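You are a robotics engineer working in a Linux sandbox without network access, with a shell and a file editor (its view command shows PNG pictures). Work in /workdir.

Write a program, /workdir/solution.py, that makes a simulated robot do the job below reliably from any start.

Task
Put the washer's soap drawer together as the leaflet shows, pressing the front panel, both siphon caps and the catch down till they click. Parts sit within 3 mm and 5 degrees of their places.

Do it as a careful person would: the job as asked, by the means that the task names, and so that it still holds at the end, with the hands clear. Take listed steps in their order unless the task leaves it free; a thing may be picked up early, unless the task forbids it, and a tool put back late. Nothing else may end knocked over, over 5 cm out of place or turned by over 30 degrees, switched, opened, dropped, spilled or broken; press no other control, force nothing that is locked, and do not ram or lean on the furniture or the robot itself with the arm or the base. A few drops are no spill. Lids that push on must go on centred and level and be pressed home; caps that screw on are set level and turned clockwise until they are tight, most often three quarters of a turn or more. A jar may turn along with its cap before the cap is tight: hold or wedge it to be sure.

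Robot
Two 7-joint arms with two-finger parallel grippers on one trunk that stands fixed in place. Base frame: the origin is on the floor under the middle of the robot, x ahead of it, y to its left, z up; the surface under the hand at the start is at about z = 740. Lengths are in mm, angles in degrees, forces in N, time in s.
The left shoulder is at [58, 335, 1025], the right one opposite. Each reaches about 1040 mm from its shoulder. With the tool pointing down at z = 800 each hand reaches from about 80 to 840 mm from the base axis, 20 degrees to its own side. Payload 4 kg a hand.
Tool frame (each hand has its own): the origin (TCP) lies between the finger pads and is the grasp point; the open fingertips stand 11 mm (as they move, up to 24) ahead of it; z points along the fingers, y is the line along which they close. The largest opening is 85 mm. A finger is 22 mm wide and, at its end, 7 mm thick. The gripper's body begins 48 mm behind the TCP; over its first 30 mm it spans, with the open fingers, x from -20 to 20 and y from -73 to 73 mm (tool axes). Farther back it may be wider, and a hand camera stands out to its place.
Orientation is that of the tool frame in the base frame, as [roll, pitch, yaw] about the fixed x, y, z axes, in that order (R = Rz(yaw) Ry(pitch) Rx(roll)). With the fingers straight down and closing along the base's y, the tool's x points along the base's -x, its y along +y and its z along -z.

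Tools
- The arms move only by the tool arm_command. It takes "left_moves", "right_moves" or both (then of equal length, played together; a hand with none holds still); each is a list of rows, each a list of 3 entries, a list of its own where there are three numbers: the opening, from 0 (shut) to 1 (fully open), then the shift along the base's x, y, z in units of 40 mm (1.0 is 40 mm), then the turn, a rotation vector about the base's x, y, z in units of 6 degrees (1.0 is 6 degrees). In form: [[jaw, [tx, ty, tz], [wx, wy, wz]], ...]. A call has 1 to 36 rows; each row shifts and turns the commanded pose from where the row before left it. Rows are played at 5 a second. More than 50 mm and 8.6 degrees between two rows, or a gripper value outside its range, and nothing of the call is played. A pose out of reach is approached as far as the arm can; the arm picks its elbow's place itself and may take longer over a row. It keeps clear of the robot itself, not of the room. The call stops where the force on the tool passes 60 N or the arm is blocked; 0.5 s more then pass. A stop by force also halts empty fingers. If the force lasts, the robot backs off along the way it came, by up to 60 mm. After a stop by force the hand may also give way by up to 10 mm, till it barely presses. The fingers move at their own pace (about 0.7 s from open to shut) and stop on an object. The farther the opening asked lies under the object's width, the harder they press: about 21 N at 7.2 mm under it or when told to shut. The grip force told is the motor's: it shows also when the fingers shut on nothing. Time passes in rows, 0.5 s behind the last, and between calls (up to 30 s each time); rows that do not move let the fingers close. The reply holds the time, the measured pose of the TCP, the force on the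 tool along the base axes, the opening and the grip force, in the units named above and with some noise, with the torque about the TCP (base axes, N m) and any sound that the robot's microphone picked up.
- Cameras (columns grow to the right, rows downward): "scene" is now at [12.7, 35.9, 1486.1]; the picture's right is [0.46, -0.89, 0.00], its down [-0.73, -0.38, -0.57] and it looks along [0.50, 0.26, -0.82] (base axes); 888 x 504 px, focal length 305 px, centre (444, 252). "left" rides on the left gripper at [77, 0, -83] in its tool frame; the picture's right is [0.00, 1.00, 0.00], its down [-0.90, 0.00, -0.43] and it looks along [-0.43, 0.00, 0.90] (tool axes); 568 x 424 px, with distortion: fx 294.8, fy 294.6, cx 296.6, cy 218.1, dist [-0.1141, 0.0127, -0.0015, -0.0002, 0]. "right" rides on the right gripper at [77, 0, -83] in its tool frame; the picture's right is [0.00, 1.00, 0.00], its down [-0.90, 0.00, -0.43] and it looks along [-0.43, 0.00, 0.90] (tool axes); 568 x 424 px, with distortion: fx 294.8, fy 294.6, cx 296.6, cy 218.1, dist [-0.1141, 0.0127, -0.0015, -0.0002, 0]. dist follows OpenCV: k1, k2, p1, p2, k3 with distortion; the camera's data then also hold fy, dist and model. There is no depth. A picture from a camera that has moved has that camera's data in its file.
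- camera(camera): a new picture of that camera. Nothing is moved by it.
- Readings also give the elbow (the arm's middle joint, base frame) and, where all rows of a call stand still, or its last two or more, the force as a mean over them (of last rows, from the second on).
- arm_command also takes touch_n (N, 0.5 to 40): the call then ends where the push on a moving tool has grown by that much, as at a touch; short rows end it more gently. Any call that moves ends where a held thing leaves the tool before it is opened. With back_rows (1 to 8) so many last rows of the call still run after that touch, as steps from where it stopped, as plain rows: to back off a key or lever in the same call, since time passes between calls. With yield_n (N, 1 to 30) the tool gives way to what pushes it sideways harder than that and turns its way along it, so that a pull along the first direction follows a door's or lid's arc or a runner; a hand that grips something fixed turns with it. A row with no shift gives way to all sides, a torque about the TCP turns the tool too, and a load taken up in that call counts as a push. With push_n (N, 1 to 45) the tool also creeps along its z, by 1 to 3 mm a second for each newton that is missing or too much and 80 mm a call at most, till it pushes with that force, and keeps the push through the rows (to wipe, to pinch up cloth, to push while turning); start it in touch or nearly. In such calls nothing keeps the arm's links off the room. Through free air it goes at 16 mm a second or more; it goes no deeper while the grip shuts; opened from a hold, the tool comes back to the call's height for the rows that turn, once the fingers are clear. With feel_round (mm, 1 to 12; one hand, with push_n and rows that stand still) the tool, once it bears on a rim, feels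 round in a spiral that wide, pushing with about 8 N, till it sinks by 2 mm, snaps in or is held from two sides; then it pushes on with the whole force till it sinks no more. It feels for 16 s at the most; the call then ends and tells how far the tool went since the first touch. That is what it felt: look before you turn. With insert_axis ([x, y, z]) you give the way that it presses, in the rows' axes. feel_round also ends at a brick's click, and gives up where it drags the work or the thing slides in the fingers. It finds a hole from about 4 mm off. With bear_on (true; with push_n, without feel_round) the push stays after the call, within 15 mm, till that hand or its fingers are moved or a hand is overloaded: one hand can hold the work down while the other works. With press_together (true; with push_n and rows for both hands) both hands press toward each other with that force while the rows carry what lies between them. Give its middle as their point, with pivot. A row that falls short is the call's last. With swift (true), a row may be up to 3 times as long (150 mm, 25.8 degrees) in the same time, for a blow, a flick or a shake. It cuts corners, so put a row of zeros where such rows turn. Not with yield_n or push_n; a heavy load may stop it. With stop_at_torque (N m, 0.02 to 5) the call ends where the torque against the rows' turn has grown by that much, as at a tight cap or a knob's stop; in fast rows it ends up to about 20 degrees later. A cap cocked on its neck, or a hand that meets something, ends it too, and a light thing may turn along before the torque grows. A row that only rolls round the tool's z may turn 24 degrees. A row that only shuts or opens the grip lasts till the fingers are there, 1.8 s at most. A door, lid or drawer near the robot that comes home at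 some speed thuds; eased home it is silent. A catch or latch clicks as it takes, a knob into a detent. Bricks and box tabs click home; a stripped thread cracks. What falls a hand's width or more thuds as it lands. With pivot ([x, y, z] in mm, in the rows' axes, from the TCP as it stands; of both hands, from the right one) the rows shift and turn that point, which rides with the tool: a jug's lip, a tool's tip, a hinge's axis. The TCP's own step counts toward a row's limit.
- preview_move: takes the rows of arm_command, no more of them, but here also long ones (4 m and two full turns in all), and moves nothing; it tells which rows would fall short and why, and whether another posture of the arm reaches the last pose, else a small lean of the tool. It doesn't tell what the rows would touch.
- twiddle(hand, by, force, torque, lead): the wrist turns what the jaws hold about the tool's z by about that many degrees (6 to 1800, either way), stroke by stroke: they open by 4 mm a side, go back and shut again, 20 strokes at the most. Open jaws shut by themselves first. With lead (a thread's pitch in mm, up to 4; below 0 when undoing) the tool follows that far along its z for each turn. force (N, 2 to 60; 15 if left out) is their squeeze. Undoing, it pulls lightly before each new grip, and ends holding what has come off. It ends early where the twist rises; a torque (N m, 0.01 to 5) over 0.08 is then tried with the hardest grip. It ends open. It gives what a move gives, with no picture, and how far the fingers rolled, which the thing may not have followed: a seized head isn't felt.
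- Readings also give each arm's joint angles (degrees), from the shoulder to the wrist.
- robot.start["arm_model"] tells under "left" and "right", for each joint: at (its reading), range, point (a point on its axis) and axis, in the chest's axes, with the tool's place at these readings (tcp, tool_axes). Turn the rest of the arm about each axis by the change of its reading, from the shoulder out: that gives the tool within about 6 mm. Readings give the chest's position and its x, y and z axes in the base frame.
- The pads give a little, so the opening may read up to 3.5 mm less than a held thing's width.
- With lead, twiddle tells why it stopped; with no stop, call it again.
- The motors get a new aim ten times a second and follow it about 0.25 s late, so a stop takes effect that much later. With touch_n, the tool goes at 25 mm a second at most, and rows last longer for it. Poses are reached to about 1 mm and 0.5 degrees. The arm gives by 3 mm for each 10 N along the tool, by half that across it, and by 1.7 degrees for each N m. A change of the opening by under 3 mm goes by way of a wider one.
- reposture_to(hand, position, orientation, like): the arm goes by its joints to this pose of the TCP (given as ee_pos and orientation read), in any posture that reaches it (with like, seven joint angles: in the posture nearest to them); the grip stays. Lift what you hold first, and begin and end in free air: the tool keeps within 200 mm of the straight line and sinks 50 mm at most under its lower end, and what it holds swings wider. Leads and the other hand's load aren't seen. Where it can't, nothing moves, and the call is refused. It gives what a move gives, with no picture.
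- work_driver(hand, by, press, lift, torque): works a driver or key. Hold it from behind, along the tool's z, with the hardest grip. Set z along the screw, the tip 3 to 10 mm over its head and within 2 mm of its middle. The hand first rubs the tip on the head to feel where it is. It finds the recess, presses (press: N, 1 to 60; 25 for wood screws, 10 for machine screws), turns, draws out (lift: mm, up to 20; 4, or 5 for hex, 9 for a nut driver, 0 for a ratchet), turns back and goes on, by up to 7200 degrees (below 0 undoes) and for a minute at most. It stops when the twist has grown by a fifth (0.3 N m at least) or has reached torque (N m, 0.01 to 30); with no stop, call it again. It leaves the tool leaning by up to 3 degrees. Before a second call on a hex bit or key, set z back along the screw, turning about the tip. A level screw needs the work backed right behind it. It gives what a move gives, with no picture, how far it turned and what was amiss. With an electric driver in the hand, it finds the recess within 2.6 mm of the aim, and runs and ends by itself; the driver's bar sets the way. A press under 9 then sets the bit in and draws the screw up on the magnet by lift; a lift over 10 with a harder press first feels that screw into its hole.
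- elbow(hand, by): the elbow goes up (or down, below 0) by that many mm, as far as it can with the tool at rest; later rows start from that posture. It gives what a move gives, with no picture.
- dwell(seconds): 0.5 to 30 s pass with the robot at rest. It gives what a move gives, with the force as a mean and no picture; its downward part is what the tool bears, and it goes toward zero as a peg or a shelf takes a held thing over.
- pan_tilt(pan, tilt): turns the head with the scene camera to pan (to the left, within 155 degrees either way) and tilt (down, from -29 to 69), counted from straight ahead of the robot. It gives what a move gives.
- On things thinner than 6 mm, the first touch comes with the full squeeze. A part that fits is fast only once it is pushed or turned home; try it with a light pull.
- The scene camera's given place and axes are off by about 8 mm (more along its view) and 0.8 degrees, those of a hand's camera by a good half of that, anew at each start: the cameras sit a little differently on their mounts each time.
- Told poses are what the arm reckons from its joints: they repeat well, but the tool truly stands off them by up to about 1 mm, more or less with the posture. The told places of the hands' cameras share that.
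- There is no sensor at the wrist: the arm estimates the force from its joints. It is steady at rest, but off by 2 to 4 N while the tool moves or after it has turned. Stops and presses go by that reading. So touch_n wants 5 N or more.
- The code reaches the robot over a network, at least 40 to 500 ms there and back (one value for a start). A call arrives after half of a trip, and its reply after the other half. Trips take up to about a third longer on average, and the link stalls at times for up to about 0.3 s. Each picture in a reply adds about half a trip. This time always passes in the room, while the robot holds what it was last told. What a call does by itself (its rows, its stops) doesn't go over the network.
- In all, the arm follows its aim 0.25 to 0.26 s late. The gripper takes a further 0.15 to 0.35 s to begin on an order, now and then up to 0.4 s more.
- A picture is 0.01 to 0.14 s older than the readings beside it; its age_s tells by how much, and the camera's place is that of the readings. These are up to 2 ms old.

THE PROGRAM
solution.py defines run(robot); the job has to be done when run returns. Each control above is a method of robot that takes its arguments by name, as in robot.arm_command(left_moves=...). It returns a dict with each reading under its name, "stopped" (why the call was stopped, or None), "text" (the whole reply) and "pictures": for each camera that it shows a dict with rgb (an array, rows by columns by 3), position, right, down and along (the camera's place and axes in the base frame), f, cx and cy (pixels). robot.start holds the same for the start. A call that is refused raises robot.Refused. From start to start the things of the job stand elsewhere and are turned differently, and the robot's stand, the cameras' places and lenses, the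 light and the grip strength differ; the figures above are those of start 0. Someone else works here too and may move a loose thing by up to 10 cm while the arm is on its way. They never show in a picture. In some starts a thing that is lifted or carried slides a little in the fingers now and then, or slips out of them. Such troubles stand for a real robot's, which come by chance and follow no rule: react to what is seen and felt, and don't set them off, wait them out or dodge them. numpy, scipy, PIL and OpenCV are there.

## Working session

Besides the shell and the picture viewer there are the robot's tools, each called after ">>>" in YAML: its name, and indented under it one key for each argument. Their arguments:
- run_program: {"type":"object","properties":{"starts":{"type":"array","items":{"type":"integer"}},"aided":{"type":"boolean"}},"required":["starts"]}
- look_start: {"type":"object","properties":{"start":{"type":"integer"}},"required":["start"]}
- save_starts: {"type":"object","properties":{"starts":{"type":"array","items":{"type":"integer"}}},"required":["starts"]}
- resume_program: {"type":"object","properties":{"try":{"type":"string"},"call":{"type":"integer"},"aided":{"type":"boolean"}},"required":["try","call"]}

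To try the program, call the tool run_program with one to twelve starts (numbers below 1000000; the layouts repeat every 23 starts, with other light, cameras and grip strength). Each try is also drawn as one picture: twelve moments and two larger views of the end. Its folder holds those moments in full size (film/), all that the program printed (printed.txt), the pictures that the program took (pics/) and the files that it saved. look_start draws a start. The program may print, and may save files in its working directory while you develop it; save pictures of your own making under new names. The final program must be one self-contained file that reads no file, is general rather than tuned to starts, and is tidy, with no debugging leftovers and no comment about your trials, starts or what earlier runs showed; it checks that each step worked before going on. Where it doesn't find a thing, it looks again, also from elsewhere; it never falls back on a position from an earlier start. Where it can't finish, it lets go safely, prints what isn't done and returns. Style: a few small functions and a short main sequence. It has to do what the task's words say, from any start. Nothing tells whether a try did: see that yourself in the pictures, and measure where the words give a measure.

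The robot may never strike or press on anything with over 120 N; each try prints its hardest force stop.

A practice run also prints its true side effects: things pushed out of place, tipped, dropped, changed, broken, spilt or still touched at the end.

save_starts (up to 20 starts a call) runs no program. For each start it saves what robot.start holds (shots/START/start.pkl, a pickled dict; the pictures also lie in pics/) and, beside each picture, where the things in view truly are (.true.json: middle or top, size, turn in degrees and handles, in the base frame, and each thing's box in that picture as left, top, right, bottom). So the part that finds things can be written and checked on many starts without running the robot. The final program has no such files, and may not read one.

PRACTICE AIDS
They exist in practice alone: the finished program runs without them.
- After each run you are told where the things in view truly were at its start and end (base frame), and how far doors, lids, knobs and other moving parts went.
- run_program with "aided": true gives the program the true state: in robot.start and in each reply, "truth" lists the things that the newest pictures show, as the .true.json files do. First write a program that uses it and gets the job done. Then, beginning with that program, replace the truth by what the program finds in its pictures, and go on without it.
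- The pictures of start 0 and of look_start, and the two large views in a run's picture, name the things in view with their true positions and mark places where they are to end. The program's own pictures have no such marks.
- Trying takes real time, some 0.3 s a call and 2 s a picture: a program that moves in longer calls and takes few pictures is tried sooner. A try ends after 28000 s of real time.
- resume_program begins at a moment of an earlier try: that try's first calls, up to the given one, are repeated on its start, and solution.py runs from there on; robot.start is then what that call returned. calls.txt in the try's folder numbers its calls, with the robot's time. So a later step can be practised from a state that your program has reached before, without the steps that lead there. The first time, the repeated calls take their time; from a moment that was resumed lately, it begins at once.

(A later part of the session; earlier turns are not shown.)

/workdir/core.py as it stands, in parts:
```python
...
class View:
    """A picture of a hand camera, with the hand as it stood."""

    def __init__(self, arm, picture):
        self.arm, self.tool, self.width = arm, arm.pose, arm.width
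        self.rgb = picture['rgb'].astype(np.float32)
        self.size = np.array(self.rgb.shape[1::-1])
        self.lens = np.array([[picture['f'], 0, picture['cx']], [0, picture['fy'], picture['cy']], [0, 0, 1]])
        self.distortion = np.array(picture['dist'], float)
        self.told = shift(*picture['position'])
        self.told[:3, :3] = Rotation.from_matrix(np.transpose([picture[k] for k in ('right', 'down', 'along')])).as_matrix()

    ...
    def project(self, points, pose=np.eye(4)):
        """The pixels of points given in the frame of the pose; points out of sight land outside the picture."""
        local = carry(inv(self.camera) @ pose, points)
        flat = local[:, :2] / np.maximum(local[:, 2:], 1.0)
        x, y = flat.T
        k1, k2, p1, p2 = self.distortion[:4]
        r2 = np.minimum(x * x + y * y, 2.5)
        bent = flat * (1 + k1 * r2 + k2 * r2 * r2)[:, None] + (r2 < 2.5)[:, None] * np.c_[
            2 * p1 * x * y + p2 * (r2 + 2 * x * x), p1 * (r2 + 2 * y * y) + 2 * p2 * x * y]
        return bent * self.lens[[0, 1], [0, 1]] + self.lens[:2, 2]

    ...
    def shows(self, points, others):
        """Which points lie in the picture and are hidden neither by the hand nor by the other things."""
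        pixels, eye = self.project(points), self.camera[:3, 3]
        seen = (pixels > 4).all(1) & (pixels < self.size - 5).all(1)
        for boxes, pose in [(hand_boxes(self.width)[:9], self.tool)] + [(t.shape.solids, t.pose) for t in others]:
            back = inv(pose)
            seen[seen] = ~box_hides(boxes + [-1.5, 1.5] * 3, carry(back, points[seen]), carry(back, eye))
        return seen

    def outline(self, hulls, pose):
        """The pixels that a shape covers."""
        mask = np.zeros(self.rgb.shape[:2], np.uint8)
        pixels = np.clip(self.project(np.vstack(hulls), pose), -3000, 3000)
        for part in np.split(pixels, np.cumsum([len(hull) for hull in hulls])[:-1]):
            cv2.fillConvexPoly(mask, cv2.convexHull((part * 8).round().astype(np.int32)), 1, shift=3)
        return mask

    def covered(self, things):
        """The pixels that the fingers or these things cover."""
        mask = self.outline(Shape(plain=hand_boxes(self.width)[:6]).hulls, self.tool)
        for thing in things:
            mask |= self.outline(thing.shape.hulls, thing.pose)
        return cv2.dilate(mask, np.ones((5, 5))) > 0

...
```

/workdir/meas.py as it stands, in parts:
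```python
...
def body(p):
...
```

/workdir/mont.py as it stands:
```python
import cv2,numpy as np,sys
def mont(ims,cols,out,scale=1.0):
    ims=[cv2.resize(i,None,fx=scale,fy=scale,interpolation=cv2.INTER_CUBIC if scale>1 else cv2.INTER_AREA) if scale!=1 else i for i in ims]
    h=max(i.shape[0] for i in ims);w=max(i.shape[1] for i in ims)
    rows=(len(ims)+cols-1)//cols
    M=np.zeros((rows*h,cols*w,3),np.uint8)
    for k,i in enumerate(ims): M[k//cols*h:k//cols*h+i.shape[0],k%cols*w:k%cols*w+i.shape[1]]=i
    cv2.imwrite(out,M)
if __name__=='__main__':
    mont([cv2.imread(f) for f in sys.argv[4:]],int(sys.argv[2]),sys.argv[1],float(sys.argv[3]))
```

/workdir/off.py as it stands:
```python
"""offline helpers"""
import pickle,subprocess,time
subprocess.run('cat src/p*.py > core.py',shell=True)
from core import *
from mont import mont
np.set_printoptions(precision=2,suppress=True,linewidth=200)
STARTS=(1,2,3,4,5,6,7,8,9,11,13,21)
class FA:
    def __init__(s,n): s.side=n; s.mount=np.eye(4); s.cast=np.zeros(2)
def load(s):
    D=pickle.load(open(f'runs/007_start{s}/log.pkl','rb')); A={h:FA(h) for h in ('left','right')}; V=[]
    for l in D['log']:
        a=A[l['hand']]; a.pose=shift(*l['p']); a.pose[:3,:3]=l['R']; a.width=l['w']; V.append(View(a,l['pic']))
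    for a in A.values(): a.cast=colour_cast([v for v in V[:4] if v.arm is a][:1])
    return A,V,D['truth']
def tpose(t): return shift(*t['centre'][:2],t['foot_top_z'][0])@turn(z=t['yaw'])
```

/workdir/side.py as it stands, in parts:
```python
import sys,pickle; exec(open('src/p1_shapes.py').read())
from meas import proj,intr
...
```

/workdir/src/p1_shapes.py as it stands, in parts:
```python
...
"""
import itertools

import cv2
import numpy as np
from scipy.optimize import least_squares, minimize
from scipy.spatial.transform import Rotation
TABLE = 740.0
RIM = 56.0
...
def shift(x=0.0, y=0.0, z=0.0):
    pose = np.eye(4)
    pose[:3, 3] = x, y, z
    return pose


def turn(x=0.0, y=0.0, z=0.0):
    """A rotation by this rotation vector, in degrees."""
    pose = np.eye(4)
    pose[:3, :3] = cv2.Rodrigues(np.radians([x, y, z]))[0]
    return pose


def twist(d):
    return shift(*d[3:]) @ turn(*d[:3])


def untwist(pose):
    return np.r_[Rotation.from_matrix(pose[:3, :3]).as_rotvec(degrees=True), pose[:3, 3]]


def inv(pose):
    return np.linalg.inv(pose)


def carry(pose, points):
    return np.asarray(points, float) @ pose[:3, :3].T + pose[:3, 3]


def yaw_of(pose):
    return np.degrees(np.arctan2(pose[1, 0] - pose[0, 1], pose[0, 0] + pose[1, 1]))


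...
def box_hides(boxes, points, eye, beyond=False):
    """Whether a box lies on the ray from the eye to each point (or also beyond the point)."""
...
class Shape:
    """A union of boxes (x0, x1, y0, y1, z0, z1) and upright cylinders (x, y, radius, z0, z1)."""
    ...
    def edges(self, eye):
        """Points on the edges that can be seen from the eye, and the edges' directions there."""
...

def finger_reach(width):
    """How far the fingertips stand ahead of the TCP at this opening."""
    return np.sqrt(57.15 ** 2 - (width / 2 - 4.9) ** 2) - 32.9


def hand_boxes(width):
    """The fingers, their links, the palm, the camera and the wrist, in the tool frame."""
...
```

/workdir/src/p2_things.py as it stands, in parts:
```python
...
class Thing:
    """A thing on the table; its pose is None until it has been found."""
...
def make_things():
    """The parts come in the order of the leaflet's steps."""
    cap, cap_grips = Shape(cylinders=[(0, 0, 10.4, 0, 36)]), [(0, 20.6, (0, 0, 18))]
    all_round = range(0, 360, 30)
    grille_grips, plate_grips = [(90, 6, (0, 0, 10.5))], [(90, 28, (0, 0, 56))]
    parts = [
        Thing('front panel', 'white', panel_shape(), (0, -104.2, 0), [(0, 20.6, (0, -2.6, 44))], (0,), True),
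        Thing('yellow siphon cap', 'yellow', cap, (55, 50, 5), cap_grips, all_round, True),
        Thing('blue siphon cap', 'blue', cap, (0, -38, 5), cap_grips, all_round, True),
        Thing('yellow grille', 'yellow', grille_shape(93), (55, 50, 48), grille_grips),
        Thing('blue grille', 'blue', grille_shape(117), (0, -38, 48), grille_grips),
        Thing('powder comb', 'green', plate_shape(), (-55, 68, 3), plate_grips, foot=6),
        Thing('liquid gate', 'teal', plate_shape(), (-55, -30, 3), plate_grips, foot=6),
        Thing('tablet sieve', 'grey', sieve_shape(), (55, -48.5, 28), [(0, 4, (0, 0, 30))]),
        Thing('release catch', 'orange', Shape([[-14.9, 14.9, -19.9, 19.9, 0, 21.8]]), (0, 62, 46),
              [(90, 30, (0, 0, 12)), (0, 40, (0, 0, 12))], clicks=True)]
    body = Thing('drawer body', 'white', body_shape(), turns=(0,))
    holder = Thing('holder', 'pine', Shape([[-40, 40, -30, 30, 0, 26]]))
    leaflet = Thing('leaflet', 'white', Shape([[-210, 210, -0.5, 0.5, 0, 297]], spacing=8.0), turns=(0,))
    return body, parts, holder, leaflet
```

View /workdir/v/a.png

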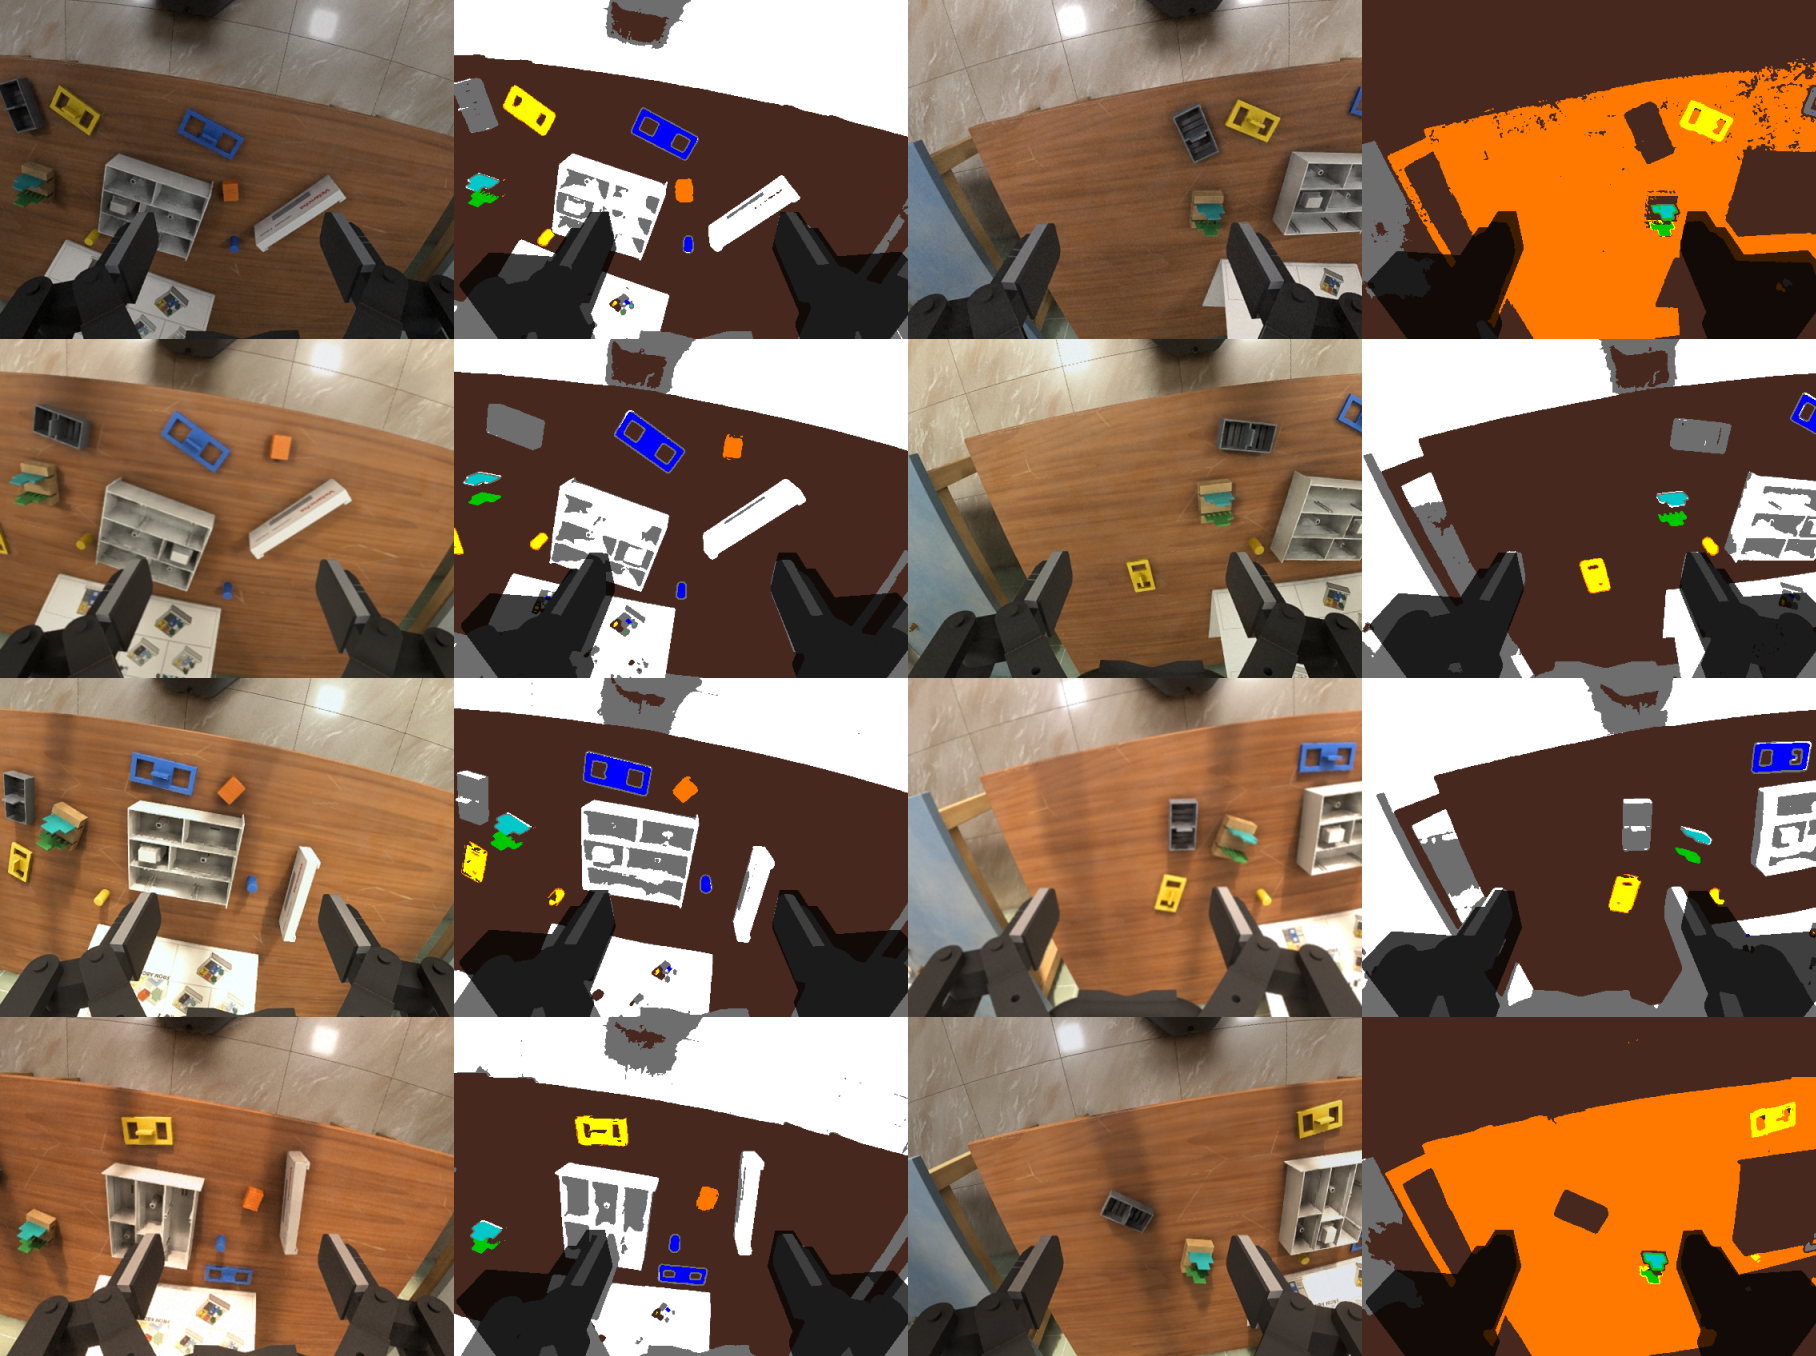

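```bash
cd /workdir && python3 - <<'E'
s=open('src/p1_shapes.py').read()
s=s.replace("import itertools\n","import itertools\nfrom functools import cached_property\n")
s=s.replace("from scipy.optimize import least_squares, minimize","from scipy.optimize import differential_evolution, least_squares, minimize")
s=s.replace('''def finger_reach''','''def leaflet_shape():
    """A folded sheet that stands on its foot at y = 0 and leans back toward +y."""
    return Shape([[-210, 210, 0.51 * z, 193 - 0.22 * z, z, z + 19] for z in range(0, 265, 19)], spacing=10.0)


def finger_reach''')
open('src/p1_shapes.py','w').write(s)
s=open('src/p2_things.py').read()
s=s.replace("""Thing('leaflet', 'white', Shape([[-210, 210, -0.5, 0.5, 0, 297]], spacing=8.0), turns=(0,))""","Thing('leaflet', 'white', leaflet_shape())")
s=s.replace("Thing('holder', 'pine',","Thing('holder', 'wood',")
open('src/p2_things.py','w').write(s)
E
cat > src/p3_see.py <<'E'


# ---------------------------------------------------------------- pictures

WOOD = (0.33, 0.37)
TINTS = [('wood', WOOD), ('wood', (0.2, 0.4)), ('wood', (0.45, 0.55)), ('white', (0, 0)), ('orange', (0.6, 0.92)),
         ('orange', (0.38, 0.85)), ('yellow', (0.12, 1.3)), ('yellow', (0.02, 0.75)), ('blue', (-0.5, -0.65)),
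         ('blue', (-0.25, -0.4)), ('teal', (-0.9, -0.06)), ('green', (-0.65, 0.7))]


def tint_of(rgb):
    logs = np.log(rgb + 4)
    return logs[..., :2] - logs[..., 1:]


def sample(image, pixels):
    pixels = pixels.astype(np.float32)
    return cv2.remap(image, pixels[..., 0], pixels[..., 1], cv2.INTER_LINEAR, borderMode=cv2.BORDER_REPLICATE)


class View:
    """A picture of a hand camera, with the hand as it stood."""

    def __init__(self, arm, picture):
        self.arm, self.tool, self.width = arm, arm.pose, arm.width
        self.rgb = picture['rgb'].astype(np.float32)
        self.size = np.array(self.rgb.shape[1::-1])
        self.lens = np.array([[picture['f'], 0, picture['cx']], [0, picture['fy'], picture['cy']], [0, 0, 1]])
        self.distortion = np.array(picture['dist'], float)
        self.told = shift(*picture['position'])
        self.told[:3, :3] = Rotation.from_matrix(np.c_[picture['right'], picture['down'], picture['along']]).as_matrix()

    @property
    def camera(self):
        return self.told @ self.arm.mount

    def project(self, points, pose=np.eye(4)):
        """The pixels of points given in the frame of the pose; points out of sight land outside the picture."""
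        local = carry(inv(self.camera) @ pose, points)
        x, y = local[..., 0] / np.maximum(local[..., 2], 1.0), local[..., 1] / np.maximum(local[..., 2], 1.0)
        k1, k2, p1, p2 = self.distortion[:4]
        r2 = np.minimum(x * x + y * y, 2.5)
        scale = 1 + k1 * r2 + k2 * r2 * r2 + 2 * np.clip(p1 * y + p2 * x, -0.01, 0.01)
        return np.stack([x * scale + p2 * r2, y * scale + p1 * r2], -1) * self.lens.diagonal()[:2] + self.lens[:2, 2]

    def at_height(self, pixel, z):
        flat = cv2.undistortPoints(np.array([[pixel]], float), self.lens, self.distortion).ravel()
        eye, ray = self.camera[:3, 3], self.camera[:3, :3] @ [*flat, 1]
        return eye + ray * (z - eye[2]) / min(ray[2], -0.05)

    def frames(self, pixels):
        return (pixels > 4).all(-1) & (pixels < self.size - 5).all(-1)

    def shows(self, points, others=()):
        """Which points lie in the picture and are hidden neither by the hand nor by the other things."""
        seen, eye = self.frames(self.project(points)), self.camera[:3, 3]
        for boxes, pose in [(hand_boxes(self.width)[:9], self.tool)] + [(t.shape.solids, t.pose) for t in others]:
            back = inv(pose)
            seen[seen] = ~box_hides(boxes + [-1.2, 1.2] * 3, carry(back, points[seen]), carry(back, eye))
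        return seen

    def outline(self, hulls, pose):
        """The pixels that a shape covers."""
        mask = np.zeros(self.rgb.shape[:2], np.uint8)
        pixels = (np.clip(self.project(np.vstack(hulls), pose), -3000, 3000) * 8).round().astype(np.int32)
        for part in np.split(pixels, np.cumsum([len(hull) for hull in hulls])[:-1]):
            cv2.fillConvexPoly(mask, cv2.convexHull(part), 1, shift=3)
        return mask

    def covered(self, things):
        """The pixels that the fingers or these things cover."""
        mask = self.outline(Shape(plain=hand_boxes(self.width)[:8]).hulls, self.tool)
        for thing in things:
            mask |= self.outline(thing.shape.hulls, thing.pose)
        return cv2.dilate(mask, np.ones((5, 5))) > 0

    @cached_property
    def colours(self):
        """A mask for each colour, told by its tint and brightness beside those of the table's wood."""
        smooth = cv2.GaussianBlur(self.rgb, (0, 0), 0.7)
        tint, light = tint_of(smooth) - self.arm.cast, smooth.mean(2)
        nearest = np.argmin([((tint - np.float32(t)) ** 2).sum(2) for _, t in TINTS], 0)
        masks = {name: np.isin(nearest, [i for i, (n, _) in enumerate(TINTS) if n == name]) for name, _ in TINTS}
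        light /= np.median(light[masks['wood']]) if masks['wood'].any() else 100
        return masks | {'white': masks['white'] & (light > 0.8), 'grey': masks['white'] & (light < 1.3)}


def colour_cast(views):
    """How far a camera's tints are off, from the wood that fills most of the table."""
    spots = np.array(list(itertools.product(range(420, 720, 8), range(-500, 500, 8), [TABLE])))
    tints = np.vstack([tint_of(sample(v.rgb, v.project(spots[v.shows(spots)])[None])[0]) for v in views])
    return np.median(tints[tints.sum(1) > np.percentile(tints.sum(1), 30)], 0) - WOOD


# ---------------------------------------------------------------- measuring by edges

ON_TABLE = np.array([0.03, 0.03, 1, 1, 1, 0.1])


def probe(view, shape, pose, pivot, others, reach):
    """For each edge point in sight: how its pixel moves across the edge with each of the six ways to move
    about the pivot, and how sharply the picture changes there, in half pixels from -reach to reach."""
    points, along = shape.edges(carry(inv(pose), view.camera[:3, 3]))
    tangent = view.project(points + 0.5 * along, pose) - view.project(points, pose)
    length = np.linalg.norm(tangent, axis=1)
    keep = view.shows(carry(pose, points), others) & (length > 0.15)
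    if not keep.any():
        return np.zeros((0, 6)), np.zeros((0, 4 * reach + 1))
    points, tangent = carry(inv(pivot) @ pose, points[keep]), tangent[keep] / length[keep, None]
    pixels, normal = view.project(points, pivot), tangent[:, ::-1] * [-1, 1]
    slopes = [((view.project(points, pivot @ twist(0.01 * e)) - pixels) * normal).sum(1) / 0.01 for e in np.eye(6)]
    across = pixels[:, None] + np.arange(-reach - 0.5, reach + 0.6, 0.5)[:, None] * normal[:, None]
    profile = sum(sample(view.rgb, across + k * tangent[:, None]) for k in (-1, 0, 1)) / 3
    return np.transpose(slopes), np.linalg.norm(profile[:, 2:] - profile[:, :-2], axis=2)


def best_try(slopes, sharpness, leeway):
    """Of many small moves within the leeway, the one that lays the most edge points on edges."""
    rng, best = np.random.default_rng(0), np.zeros(6)
    stride = 1 + len(slopes) // 700
    slopes, worth = slopes[::stride], (sharpness / (sharpness + 12))[::stride]
    for spread, count in ((1, 4000), (0.3, 800), (0.1, 300)):
        tries = np.vstack([best, best + rng.uniform(-spread, spread, (count, 6)) * leeway])
        columns = np.clip(2 * slopes @ tries.T + worth.shape[1] / 2, 0, worth.shape[1] - 1).astype(int)
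        best = tries[np.take_along_axis(worth, columns, 1).sum(0).argmax()]
    return best


def nearest_edges(sharpness, reach):
    """For each edge point the offset to the likeliest edge, and how far that edge is to be trusted."""
    before, here, after = sharpness[:, :-2], sharpness[:, 1:-1], sharpness[:, 2:]
    steps = np.arange(-reach + 0.5, reach, 0.5)
    worth = ((here >= before) & (here > after)) * np.sqrt(here) * np.exp(-(steps / reach) ** 2 * 1.4)
    pick = np.arange(len(here)), worth.argmax(1)
    offset = steps[pick[1]] + 0.25 * (before - after)[pick] / np.minimum(before - 2 * here + after, -1e-6)[pick]
    trust = (worth[pick] > 0) * np.clip((here[pick] - 3) / 10, 0, 1)
    return np.where(trust > 0, offset, 0), trust


def fit(shape, pose, views, others, leeway, pivot=None):
    """The pose that lays the shape's edges on those in the views, and the share of them that then match.
    The leeway (three turns, three shifts) is how far the given pose may be off about the pivot."""
    pivot = shift(*pose[:3, 3]) if pivot is None else pivot
    moved, match = np.zeros(6), 0.0
    for reach in (20, 3, 2, 2, 2):
        now = pivot @ twist(moved)
        probes = [probe(view, shape, now @ inv(pivot) @ pose, now, others, reach) for view in views]
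        slopes, sharpness = (np.vstack(column) for column in zip(*probes))
        if len(slopes) < 12:
            return pose, 0.0
        if reach == 20:
            moved = best_try(slopes, sharpness, leeway)
            continue
        offset, trust = nearest_edges(sharpness, reach)
        match = np.mean(trust * (abs(offset) < 0.8))
        weight = trust / (1 + (offset / (0.3 * reach)) ** 2) ** 2 * min(1.0, 300 / len(trust)) * 2
        step = np.linalg.solve(slopes.T @ (slopes * weight[:, None]) + np.diag(leeway ** -2.0),
                               slopes.T @ (weight * offset) - moved / leeway ** 2)
        moved = untwist(twist(moved) @ twist(step))
    return pivot @ twist(moved) @ inv(pivot) @ pose, match


def calibrate(arm, body, views, others):
    """Corrects the camera's place on the hand, so that the body stands still on the table in all views."""
    leeway = np.array([0.7, 0.7, 2, 8, 8, 6])
    fits = [(view, *fit(body.shape, body.pose, [view], others, leeway)) for view in views]
    sights = []
    for view, pose, match in fits:
        points = body.shape.creases[0][::5]
        points = points[view.shows(carry(pose, points))]
        if match > 0.75 * max(f[2] for f in fits) and len(points) > 100:
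            sights.append((view, points, view.project(points, pose)))
    if len(sights) < 2:
        return False
    start = shift(*body.pose[:2, 3], TABLE) @ turn(z=yaw_of(body.pose))

    def misfit(p):
        arm.mount, body.pose = twist(p[:6]), shift(*p[6:8]) @ start @ turn(z=p[8])
        gaps = [(view.project(points, body.pose) - pixels).ravel() / np.sqrt(len(points)) for view, points, pixels in sights]
        return np.concatenate(gaps + [0.15 * p[:6] / [0.5, 0.5, 0.5, 4, 4, 4]])

    return np.linalg.norm(misfit(least_squares(misfit, np.zeros(9)).x)) < 1.5


# ---------------------------------------------------------------- finding

def rim_pattern(shape, yaw, cell):
    """The tops of the body's walls from above, as bright lines."""
    pattern = np.zeros((141, 141), np.float32)
    for hull in shape.hulls:
        if hull[:, 2].max() == RIM:
            corners = (carry(turn(z=yaw), hull)[:, 1::-1] / cell + 70) * 8
            cv2.fillConvexPoly(pattern, cv2.convexHull(corners.round().astype(np.int32)), 1, shift=3)
    return cv2.GaussianBlur(pattern, (0, 0), 1.0) - cv2.GaussianBlur(pattern, (0, 0), 3.0)


def find_body(body, views, others=()):
    """Seeks the pattern of the body's walls in each view, redrawn as seen from straight above."""
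    cell, guesses = 2.0, []
    grid = np.stack(np.meshgrid(np.arange(250, 1020, cell), np.arange(-460, 500, cell), TABLE + RIM, indexing='ij'), -1)[:, :, 0]
    patterns = {yaw: rim_pattern(body.shape, yaw, cell) for yaw in range(0, 360, 3)}
    for view in views:
        light, pixels = np.log(view.rgb[..., 2] + 10), view.project(grid)
        plan = sample(light, pixels)
        clear = view.frames(pixels) * (1 - sample(np.float32(view.covered(others)), pixels))
        ridges = np.clip(plan - cv2.medianBlur(plan, 5), 0, 0.15) * clear * sample(np.float32(view.colours['white']), pixels)
        for yaw, pattern in patterns.items():
            _, score, _, (column, row) = cv2.minMaxLoc(cv2.matchTemplate(np.float32(ridges), pattern, cv2.TM_CCORR))
            guesses.append((score, view, shift(*grid[row + 70, column + 70] - [0, 0, RIM]) @ turn(z=yaw)))
    _, view, pose = max(guesses, key=lambda guess: guess[0])
    leeway = np.array([0.5, 0.5, 3, 6, 6, 5])
    return max((fit(body.shape, pose @ turn(z=yaw), [view], others, leeway) for yaw in (0, 180)), key=lambda f: f[1])


def find_leaflet(views, others):
    """The pose at which the sheet is white and the table in front of it and beside it is not."""
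    sheet = [(x, 0.454 * s, 0.891 * s) for x in range(-200, 201, 20) for s in (8, 25, 60, 100, 150)]
    around = [(x, y, 0) for x in range(-200, 201, 20) for y in (-8, -25)]
    around += [(x, 0.454 * s, 0.891 * s) for x in (-245, -220, 220, 245) for s in range(0, 120, 15)]
    points, signs = np.array(sheet + around), np.r_[np.ones(len(sheet)), -np.ones(len(around))]
    votes = [np.pad(np.float32(1.0 * v.colours['white'] - v.colours['wood'])[1:-1, 1:-1], 1) * ~v.covered(others) for v in views]

    def pose_of(p):
        return shift(p[0], p[1], TABLE) @ turn(z=p[2])

    def misfit(p):
        return -sum(sample(vote, view.project(points, pose_of(p))[None])[0] @ signs for view, vote in zip(views, votes))

    return pose_of(differential_evolution(misfit, [(600, 1050), (-400, 400), (-125, -55)], seed=0, polish=False).x)


def overlap(shape, pose, sights):
    """How well the shape's outline and the patches of its colour agree, from 0 to 1."""
    both = either = 0
    for view, patch, hidden in sights:
        if view.frames(view.project(shape.middle, pose)):
            outline = view.outline(shape.hulls, pose)
            x, y, w, h = cv2.boundingRect(outline)
            pad = 4 + min(w, h) // 3
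            near = np.s_[max(y - pad, 0):y + h + pad, max(x - pad, 0):x + w + pad]
            outline = outline[near] > 0
            both += (outline & patch[near]).sum()
            either += (outline | patch[near]).sum() - 0.85 * (outline & hidden[near]).sum()
    return both / max(either, 1)


def find_part(part, views, others):
    """The pose that best explains a patch of the part's colour, and the overlap there."""
    sights, guesses = [], []
    for view in views:
        hidden = view.covered([t for t in others if t.colour in (part.colour, 'white')])
        sights.append((view, view.colours[part.colour] & ~hidden, hidden))
    rest = shift(z=TABLE + part.foot)
    for view, patch, _ in sights:
        _, _, sizes, middles = cv2.connectedComponentsWithStats(np.uint8(patch))
        for area, middle in zip(sizes[1:, 4], middles[1:]):
            if area > 30:
                x, y, _ = view.at_height(middle, rest[2, 3] + part.shape.middle[2])
                if 0.3 < area / max(1, view.outline(part.shape.hulls, shift(x, y) @ rest).sum()) < 4:
                    guesses += [(x, y, yaw) for yaw in range(0, 360 // len(part.turns), 15)]

    def misfit(p):
        return -overlap(part.shape, shift(p[0], p[1]) @ turn(z=p[2]) @ rest, sights)

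    results = [minimize(misfit, guess, method='Nelder-Mead', options=dict(
        initial_simplex=guess + np.vstack([np.zeros(3), np.eye(3) * 7]), xatol=0.3, fatol=0.01))
        for guess in sorted(guesses, key=misfit)[:3]]
    if not results:
        return None, 0.0
    best = min(results, key=lambda result: result.fun)
    return shift(*best.x[:2]) @ turn(z=best.x[2]) @ rest, -best.fun
E
sed -i 's/if v.arm is a\]\[:1\])/if v.arm is a])/' off.py
cat > t2.py <<'E'
from off import *
import sys
TN={'front panel':'drawer front panel','drawer body':'soap drawer body'}
def err(p,t,sym=360):
    q=tpose(t); return np.r_[p[:3,3]-q[:3,3],(yaw_of(p)-t['yaw']+sym/2)%sym-sym/2]
for s in map(int,sys.argv[1:]):
    A,V,T=load(s); body,parts,holder,leaf=make_things(); t0=time.time()
    body.pose,m=find_body(body,V[:2]); print(s,'body',err(body.pose,T['soap drawer body']),round(m,2),'t',round(time.time()-t0,1))
    for a in A.values():
        for it in range(2):
            ok=calibrate(a,body,[v for v in V if v.arm is a],[])
        print('   ',a.side,ok,untwist(a.mount),err(body.pose,T['soap drawer body']),'t',round(time.time()-t0,1))
    leaf.pose=find_leaflet(V[:4],[body]); print('    leaflet',leaf.pose[:2,3],round(yaw_of(leaf.pose)),carry(leaf.pose,[0,96,0])[:2],T.get('leaflet',{}).get('centre'),T.get('leaflet',{}).get('yaw'),'t',round(time.time()-t0,1))
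    known=[body,leaf]; o=''
    for p in sorted(parts,key=lambda p:-p.shape.radius):
        p.pose,sc=find_part(p,V[:4],known)
        if p.pose is None: o+=f' {p.name} NONE'; continue
        known.append(p); n=TN.get(p.name,p.name)
        e=err(p.pose,T[n],360/len(p.turns))[[0,1,3]] if n in T else np.zeros(3)
        if 'cap' in n: e[2]=0
        o+=f' {p.name[:2]+p.name[-3:]} {sc:.2f}'+(str(e.round(0)) if abs(e).max()>3 else '')
    print('   ',o,'t',round(time.time()-t0,1))
E
python3 t2.py 1 2 3 4
```

```text
1 body [-2.21 -2.47 -2.37 -0.62] 0.87 t 1.1
    left True [-0.08  0.35 -0.05 -1.41  2.12 -1.81] [-0.55 -0.17  0.   -0.43] t 2.3
    right True [-0.14  0.06  0.28  1.31 -1.88  3.09] [-0.56 -1.05  0.   -0.46] t 4.1
    leaflet [917.43  68.46] -106 [1009.55   41.44] None None t 4.9
     frnel 0.96 bllle 0.94 taeve 0.96 yelle 0.87 poomb 0.47 liate 0.54 retch 0.82 yecap 0.79 blcap 0.88 t 6.2
2 body [ 1.7  -0.92  1.27 -0.38] 0.78 t 1.1
    left True [ 0.33 -0.24 -0.23  2.57 -0.11  0.22] [-0.6  -0.61  0.   -0.27] t 2.3
    right True [-0.21 -0.14 -0.45 -1.61  0.83 -7.09] [-0.64 -1.45  0.   -0.43] t 3.4
    leaflet [851.99  59.21] -94 [947.79  52.9 ] None None t 4.1
     frnel 0.96 bllle 0.93 taeve 0.97 yelle 0.87 poomb 0.50 liate 0.56[ 1. -1.  8.] retch 0.18[ 278. -642.  -90.] yecap 0.80 blcap 0.86 t 5.4
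3 body [-1.64 -1.21  4.62  0.12] 0.92 t 1.0
    left False [-0.34  0.64 -0.78  0.28 -0.05  1.15] [ 1.39 -1.68  0.    0.26] t 2.0
    right True [-0.05  0.17  0.33 -1.57 -2.49  6.11] [ 0.14 -1.9   0.   -0.04] t 3.2
    leaflet [781.78  89.29] -87 [877.62  94.77] None None t 3.9
     frnel 0.96 bllle 0.94 taeve 0.97 yelle 0.86 poomb 0.45 liate 0.61 retch 0.66[ 4. -3.  1.] yecap 0.82 blcap 0.89 t 4.9
4 body [ 2.59  0.72 -4.77 -0.67] 0.85 t 1.1
    left True [ 0.14 -0.1  -0.45 -1.18  0.72 -4.42] [ 1.08 -1.32  0.   -0.27] t 2.1
    right True [  0.03   0.41   0.19   6.43   2.58 -13.15] [ 0.43 -0.9   0.   -0.15] t 3.1
    leaflet [863.16 159.45] -92 [959.1  156.08] None None t 3.7
     frnel 0.96 bllle 0.89 taeve 0.87 yelle 0.90 poomb 0.51 liate 0.62[ 2.  1. -5.] retch 0.70[ 2. -2. 13.] yecap 0.90 blcap 0.86 t 4.9
```

```bash
cd /workdir && cat > t3.py <<'E'
from off import *
TN={'front panel':'drawer front panel','drawer body':'soap drawer body'}
from collections import defaultdict
S=defaultdict(list)
for s in STARTS:
    A,V,T=load(s); body,parts,holder,leaf=make_things()
    for v in V[:2]+V[4:]:
        sm=cv2.GaussianBlur(v.rgb,(0,0),.7); tint=tint_of(sm)-v.arm.cast; wood=v.colours['wood']; L=sm.mean(2)/np.median(sm.mean(2)[wood]); hid=v.covered([])
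        S['wood'].append(np.c_[tint[wood],L[wood]][::97])
        for p in parts:
            n=TN.get(p.name,p.name)
            if n not in T or not v.frames(v.project(p.shape.middle,tpose(T[n]))): continue
            hulls=p.shape.hulls if p.foot==0 else [np.maximum(h,[-99,-99,35]) for h in p.shape.hulls]
            m=(cv2.erode(v.outline(hulls,tpose(T[n])),np.ones((7,7)))>0)&~hid
            if m.sum()>10: S[p.colour].append(np.c_[tint[m],L[m]][::max(1,m.sum()//150)])
im=np.zeros((800,900,3),np.uint8)
C={'wood':(30,60,110),'white':(255,255,255),'grey':(110,110,110),'orange':(0,120,255),'yellow':(0,255,255),'blue':(255,0,0),'teal':(200,200,0),'green':(0,200,0)}
for c,k in C.items():
    X=np.vstack(S[c]); print(c,np.percentile(X,[5,25,50,75,95],axis=0).T.round(2).tolist())
    for a,b,_ in X[::max(1,len(X)//3000)]: cv2.circle(im,(int(560+a*350),int(530-b*280)),1,k,-1)
for a in np.arange(-1.5,1.01,.5): cv2.putText(im,'%.1f'%a,(int(560+a*350),795),0,.5,(255,255,255)); cv2.line(im,(int(560+a*350),0),(int(560+a*350),800),(60,60,60))
for b in np.arange(-.5,1.9,.5): cv2.putText(im,'%.1f'%b,(0,int(530-b*280)),0,.5,(255,255,255)); cv2.line(im,(0,int(530-b*280)),(900,int(530-b*280)),(60,60,60))
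cv2.imwrite('v/a.png',im)
E
python3 t3.py
```

```text
wood [[0.21, 0.29, 0.32, 0.34, 0.36], [0.2, 0.29, 0.36, 0.4, 0.45], [0.65, 0.87, 1.0, 1.12, 1.32]]
white [[-0.05, -0.02, 0.01, 0.04, 0.12], [-0.04, -0.01, 0.02, 0.04, 0.1], [0.94, 1.43, 1.74, 2.15, 2.51]]
grey [[-0.09, -0.07, -0.05, -0.0, 0.13], [-0.1, -0.07, -0.05, -0.0, 0.1], [0.18, 0.37, 0.54, 0.8, 1.11]]
orange [[0.26, 0.47, 0.56, 0.6, 0.72], [0.2, 0.5, 0.78, 0.93, 1.36], [0.58, 1.15, 1.34, 1.49, 1.86]]
yellow [[0.02, 0.13, 0.15, 0.19, 0.26], [0.43, 1.04, 1.34, 1.64, 2.04], [0.5, 0.98, 1.33, 1.61, 1.9]]
blue [[-0.65, -0.57, -0.49, -0.36, 0.17], [-0.68, -0.64, -0.6, -0.54, -0.04], [0.5, 0.8, 1.02, 1.19, 1.41]]
teal [[-1.25, -1.13, -0.97, -0.67, 0.05], [-0.06, -0.04, -0.03, 0.01, 0.27], [0.7, 1.05, 1.27, 1.48, 1.57]]
green [[-0.85, -0.75, -0.62, -0.46, 0.1], [0.42, 0.58, 0.63, 0.67, 0.72], [0.43, 0.61, 0.75, 0.9, 1.09]]
```

View /workdir/v/a.png

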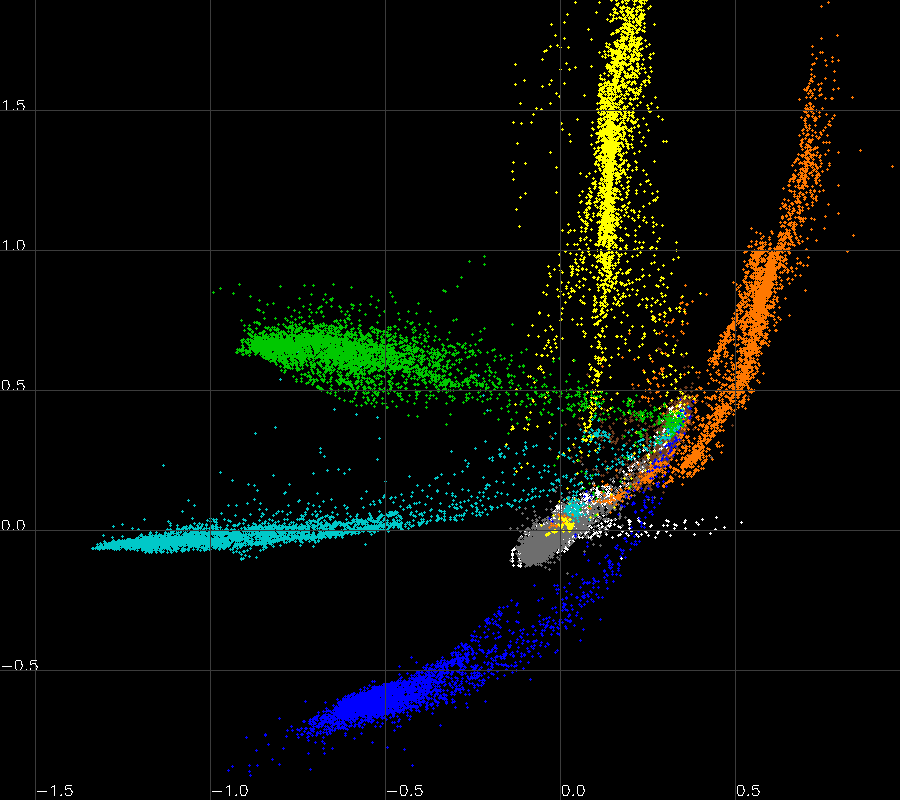

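```bash
cd /workdir && python3 - <<'E'
s=open('src/p3_see.py').read()
a=s.index("TINTS = ["); b=s.index("def tint_of")
s=s[:a]+'''TINTS = {'wood': [WOOD, (0.25, 0.25), (0.35, 0.5), (0.2, 0.38)], 'white': [(0, 0)],
         'orange': [(0.62, 1.1), (0.52, 0.58), (0.47, 0.36), (0.45, 0.78)], 'yellow': [(0.14, 1.3), (0.1, 0.78)],
         'blue': [(-0.5, -0.62), (-0.15, -0.4)], 'teal': [(-0.9, -0.04), (-0.5, 0.03)], 'green': [(-0.65, 0.65), (-0.3, 0.53)]}


'''+s[b:]
s=s.replace('''        nearest = np.argmin([((tint - np.float32(t)) ** 2).sum(2) for _, t in TINTS], 0)
        masks = {name: np.isin(nearest, [i for i, (n, _) in enumerate(TINTS) if n == name]) for name, _ in TINTS}
        light /= np.median(light[masks['wood']]) if masks['wood'].any() else 100
        return masks | {'white': masks['white'] & (light > 0.8), 'grey': masks['white'] & (light < 1.3)}
''','''        nearest = np.argmin([np.min([(tint[..., 0] - a) ** 2 + (tint[..., 1] - b) ** 2 for a, b in tints], 0)
                             for tints in TINTS.values()], 0)
        masks = {colour: nearest == i for i, colour in enumerate(TINTS)}
        light /= np.median(light[masks['wood']]) if masks['wood'].any() else 100
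        return masks | {'white': masks['white'] & (light > 0.8), 'grey': masks['white'] & (light < 1.3),
                        'orange': masks['orange'] & (light > 0.55)}
''')
s=s.replace("tint_of(smooth) - self.arm.cast,","tint_of(smooth) - np.float32(self.arm.cast),")
a=s.index("def calibrate"); b=s.index("# ---------------------------------------------------------------- finding")
s=s[:a]+'''def calibrate(arm, body, views, others):
    """Corrects the camera's place on the hand, so that the body stands still on the table in all views."""
    start = body.pose

    def misfit(p, sights):
        arm.mount, body.pose = twist(p[:6]), shift(*start[:2, 3] + p[6:8], TABLE) @ turn(z=yaw_of(start) + p[8])
        gaps = [(view.project(points, body.pose) - pixels).ravel() for view, points, pixels in sights]
        return np.concatenate([gap / np.sqrt(len(gap)) for gap in gaps] + [0.1 * p[:6] / [0.5, 0.5, 0.5, 4, 4, 6]])

    for leeway in ([0.7, 0.7, 2.5, 11, 11, 12], [0.5, 0.5, 1.5, 6, 6, 6], [0.3, 0.3, 0.7, 3, 3, 3]):
        sights = []
        for view in views:
            pose, match = fit(body.shape, body.pose, [view], others, np.array(leeway))
            points = body.shape.creases[0][::5]
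            points = points[view.shows(carry(pose, points))]
            if match > 0.6 and len(points) > 100:
                sights.append((view, points, view.project(points, pose)))
        error = np.linalg.norm(misfit(least_squares(misfit, np.zeros(9), args=(sights,)).x, sights))
    return len(sights) >= 3 and error < 1.0


'''+s[b:]
s=s.replace('''def overlap(shape, pose, sights):''','''def overlap(hulls, pose, sights):''')
s=s.replace('''        if view.frames(view.project(shape.middle, pose)):
            outline = view.outline(shape.hulls, pose)''','''        if view.frames(view.project(hulls[0].mean(0), pose)):
            outline = view.outline(hulls, pose)''')
s=s.replace('''        hidden = view.covered([t for t in others if t.colour in (part.colour, 'white')])
        sights.append((view, view.colours[part.colour] & ~hidden, hidden))
    rest = shift(z=TABLE + part.foot)
''','''        hidden = view.covered([t for t in others if t.colour in (part.colour, 'white')])
        patch = view.colours[part.colour] & ~hidden
        sights.append((view, patch, ~patch & (hidden | view.colours['teal'] | view.colours['green'])))
    rest = shift(z=TABLE + part.foot)
    hulls = [np.maximum(hull, [-np.inf, -np.inf, 20 if part.foot else 0]) for hull in part.shape.hulls]
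''')
s=s.replace("view.outline(part.shape.hulls, shift(x, y) @ rest)","view.outline(hulls, shift(x, y) @ rest)").replace("-overlap(part.shape,","-overlap(hulls,")
s=s.replace("view.at_height(middle, rest[2, 3] + part.shape.middle[2])","view.at_height(middle, rest[2, 3] + hulls[0][:, 2].mean())")
open('src/p3_see.py','w').write(s)
s=open('t2.py').read()
s=s.replace("        for it in range(2):\n            ok=","        ok=")
open('t2.py','w').write(s)
E
python3 t2.py 1 2 3 4 5 6 7 8 9 11 13 21
```

```text
1 body [-2.21 -2.47 -2.37 -0.62] 0.87 t 1.0
    left True [-0.1   0.35 -0.05 -1.42  2.03 -1.85] [-0.55 -0.17  0.   -0.43] t 2.7
    right True [-0.14  0.07  0.29  1.27 -1.91  3.1 ] [-0.56 -1.05  0.   -0.47] t 4.6
    leaflet [917.41  68.18] -107 [1009.42   40.79] None None t 5.6
     frnel 0.95 bllle 0.96 taeve 0.92 yelle 0.94 poomb 0.87 liate 0.88 retch 0.93 yecap 0.93 blcap 0.90 t 8.6
2 body [ 1.7  -0.92  1.27 -0.38] 0.78 t 1.1
    left True [ 0.33 -0.23 -0.23  2.56 -0.1   0.21] [-0.62 -0.62  0.   -0.27] t 2.9
    right True [-0.21 -0.14 -0.45 -1.63  0.79 -7.11] [-0.65 -1.45  0.   -0.43] t 4.7
    leaflet [851.27  58.48] -94 [947.06  52.08] None None t 5.4
     frnel 0.95 bllle 0.95 taeve 0.94 yelle 0.94 poomb 0.85 liate 0.83[0. 0. 3.] retch 0.90 yecap 0.95 blcap 0.90 t 7.6
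3 body [-1.64 -1.21  4.62  0.12] 0.92 t 1.0
    left True [-0.05  0.53 -0.56  1.33  2.33  1.27] [ 0.32 -1.19  0.    0.03] t 2.8
    right True [-0.04  0.17  0.33 -1.59 -2.44  6.14] [ 0.14 -1.89  0.   -0.04] t 4.5
    leaflet [781.82  88.7 ] -87 [877.65  94.5 ] None None t 5.0
     frnel 0.96 bllle 0.95 taeve 0.96 yelle 0.93 poomb 0.87 liate 0.90 retch 0.90 yecap 0.96 blcap 0.92 t 6.2
4 body [ 2.59  0.72 -4.77 -0.67] 0.85 t 0.9
    left True [ 0.15 -0.1  -0.45 -1.17  0.76 -4.42] [ 1.08 -1.33  0.   -0.27] t 2.5
    right True [ -0.14   0.55   0.38   5.72   1.79 -13.54] [ 0.62 -0.97  0.   -0.35] t 4.3
    leaflet [862.94 161.24] -93 [958.83 156.58] None None t 4.9
     frnel 0.95 bllle 0.92 taeve 0.86 yelle 0.88 poomb 0.88 liate 0.91 retch 0.90 yecap 0.92 blcap 0.90 t 6.6
5 body [ 3.31 -4.19 -2.68  0.03] 0.8 t 1.0
    left True [-0.38  0.2  -0.1  -3.2  -1.54 -6.93] [0.52 0.05 0.   0.29] t 2.8
    right True [ 0.29  0.63 -0.09 -1.41  0.7   0.45] [-0.16 -0.14  0.    0.28] t 4.3
    leaflet [896.4  162.86] -89 [992.38 165.  ] None None t 4.7
     frnel 0.92 bllle 0.93 taeve 0.95 yelle 0.91 poomb 0.88 liate 0.94 retch 0.89 yecap 0.88 blcap 0.96 t 6.4
6 body [-2.47  0.52 -0.35  0.55] 0.71 t 1.0
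    left True [-0.16 -0.26  0.19  1.95  0.1   1.35] [-2.27  0.48  0.    0.4 ] t 2.6
    right False [-0.38  0.63 -1.3  -2.94 -6.25 -4.57] [-1.41  0.44  0.    1.45] t 4.8
    leaflet [852.7  124.77] -75 [945.37 149.82] None None t 5.2
     frnel 0.98 bllle 0.84[-3. -0.  0.] taeve 0.91 yelle 0.80[-3.  4.  3.] poomb 0.85 liate 0.87 retch 0.86[-3. -0.  4.] yecap 0.81[-3.  2.  0.] blcap 0.97 t 6.7
7 body [ 1.74  0.69 -1.87 -0.17] 0.72 t 0.9
    left True [ 0.08  0.18  0.37 -1.38  0.84 -2.86] [-0.48  0.46  0.   -0.36] t 2.8
    right True [-0.54 -0.08  0.04  4.7   1.96  5.76] [ 0.16  0.22  0.   -0.36] t 4.5
    leaflet [906.19 101.53] -83 [1001.51  112.96] None None t 5.1
     frnel 0.97 bllle 0.95 taeve 0.94 yelle 0.89 poomb 0.91 liate 0.90 retch 0.88[0. 1. 4.] yecap 0.91 blcap 0.97 t 6.7
8 body [ 2.02  1.63 -6.44  0.24] 0.88 t 0.9
    left True [ 0.05  0.34 -0.02 -0.85  4.17 -7.01] [7.   0.5  0.   0.19] t 2.8
    right True [-0.12 -0.39 -0.31  2.39  2.59 -8.78] [0.46 0.63 0.   0.31] t 4.6
    leaflet [879.52  97.33] -79 [973.73 115.81] None None t 5.3
     frnel 0.95[7. 1. 0.] bllle 0.79[ 7.  1. -1.] taeve 0.89 yelle 0.84 poomb 0.67[ 5.  5. -1.] liate 0.61[ 3.  4. -6.] retch 0.87[ 8.  0. -0.] yecap 0.79 blcap 0.91[7. 0. 0.] t 7.2
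9 body [ 3.47 -2.39 -5.12  0.18] 0.85 t 0.9
    left True [ 0.1   0.27  0.06  0.02  0.39 -6.4 ] [-0.28 -0.09  0.    0.23] t 2.7
    right True [-0.46  0.27 -0.13 -1.86  2.18 -3.44] [ 0.15 -0.39  0.    0.23] t 4.3
    leaflet [856.76  27.44] -85 [952.41  35.71] None None t 4.8
     frnel 0.96 bllle 0.94 taeve 0.94 yelle 0.93 poomb 0.90[1. 0. 4.] liate 0.91 retch 0.92 yecap 0.88 blcap 0.88 t 6.2
11 body [ 4.42  5.99 -2.85  0.05] 0.91 t 1.0
    left True [ 0.28 -0.51 -0.24 -1.67 -3.47 -1.94] [-0.7  -0.64  0.    0.02] t 2.3
    right True [-0.27 -0.22 -0.33  3.53 -0.22 -6.89] [-0.55 -0.83  0.   -0.13] t 3.9
    leaflet [852.34 -10.56] -101 [946.55 -28.99] None None t 4.4
     frnel 0.95 bllle 0.91 taeve 0.90 yelle 0.90 poomb 0.89 liate 0.91 retch 0.90[-0. -1. -3.] yecap 0.93 blcap 0.86 t 7.0
13 body [-2.2  -2.02  2.38  0.34] 0.63 t 0.8
    left True [ 0.62 -0.02 -0.32  0.1  -3.76 15.27] [-0.16  0.66  0.    0.4 ] t 2.6
    right True [ 0.03 -0.1  -0.07  1.83  1.2  -0.77] [-0.64  0.55  0.    0.33] t 4.1
    leaflet [834.81 150.65] -96 [930.25 140.37] None None t 4.6
     frnel 0.98 bllle 0.90 taeve 0.95 yelle 0.87 poomb 0.89[-0.  2.  4.] liate 0.91 retch 0.90 yecap 0.89 blcap 0.90 t 5.6
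21 body [0.11 0.51 5.01 0.23] 0.81 t 0.8
    left True [-0.65  0.44  0.13 -6.03  2.6  -6.54] [-1.26 -0.49  0.    0.47] t 2.0
    right True [-0.2  -0.13 -0.09  0.28 -3.67  4.07] [-0.54 -0.14  0.    0.32] t 3.6
    leaflet [ 858.76 -111.98] -100 [ 953.44 -127.87] None None t 4.3
     frnel 0.94 bllle 0.90 taeve 0.95 yelle 0.89 poomb 0.89 liate 0.90 retch 0.81 yecap 0.93 blcap 0.89 t 6.5
```

```bash
cd /workdir && cat >> off.py <<'E'
def draw(v,items,sc=2,others=(),im=None):
    """items: (shape,pose,colour)"""
    if im is None: im=cv2.resize(np.uint8(v.rgb[:,:,::-1]),None,fx=sc,fy=sc,interpolation=cv2.INTER_CUBIC)
    for sh,pose,c in items:
        X,_=sh.edges(carry(inv(pose),v.camera[:3,3])); X=carry(pose,X); X=X[v.shows(X,others)]
        for q in v.project(X): cv2.circle(im,tuple(np.round(((q+.5)*sc-.5)*16).astype(int)),10,c,-1,cv2.LINE_AA,4)
    return im
E
cat > t4.py <<'E'
from off import *
A,V,T=load(6); body,parts,holder,leaf=make_things()
body.pose,m=find_body(body,V[:2]); ims=[]
for v in V:
    p,m=fit(body.shape,body.pose,[v],[],np.array([0.7, 0.7, 2.5, 11, 11, 12])); print(v.arm.side,untwist(inv(body.pose)@p),round(m,2))
    if v.arm.side=='right': ims.append(draw(v,[(body.shape,p,(0,0,255))],1.2))
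mont(ims,3,'v/a.png')
E
python3 t4.py; head -20 runs/007_start6/printed.txt
```

```text
left [-0.   -0.1  -0.01  0.01  0.11 -0.19] 0.71
right [-0.64 -0.43 -0.04 -4.32  3.58  3.39] 0.6
left [ 0.06 -0.05  0.15 -0.09  2.16 -0.14] 0.69
right [-0.15 -0.35  0.14 -8.32 -0.47 -1.17] 0.44
left [-0.14 -0.19  0.19  1.47  0.8   0.82] 0.8
left [-0.45 -0.    0.13 -0.29  1.15  2.05] 0.68
left [ 0.02  0.11  0.09 -1.45 -0.09  1.39] 0.85
right [ 0.29 -0.54 -0.67 -5.73 -0.77 -1.29] 0.64
right [-0.32 -0.11 -0.42 -5.27  4.94 -1.89] 0.64
right [ 0.32 -0.09 -0.41  3.38  2.01 -3.79] 0.7
```

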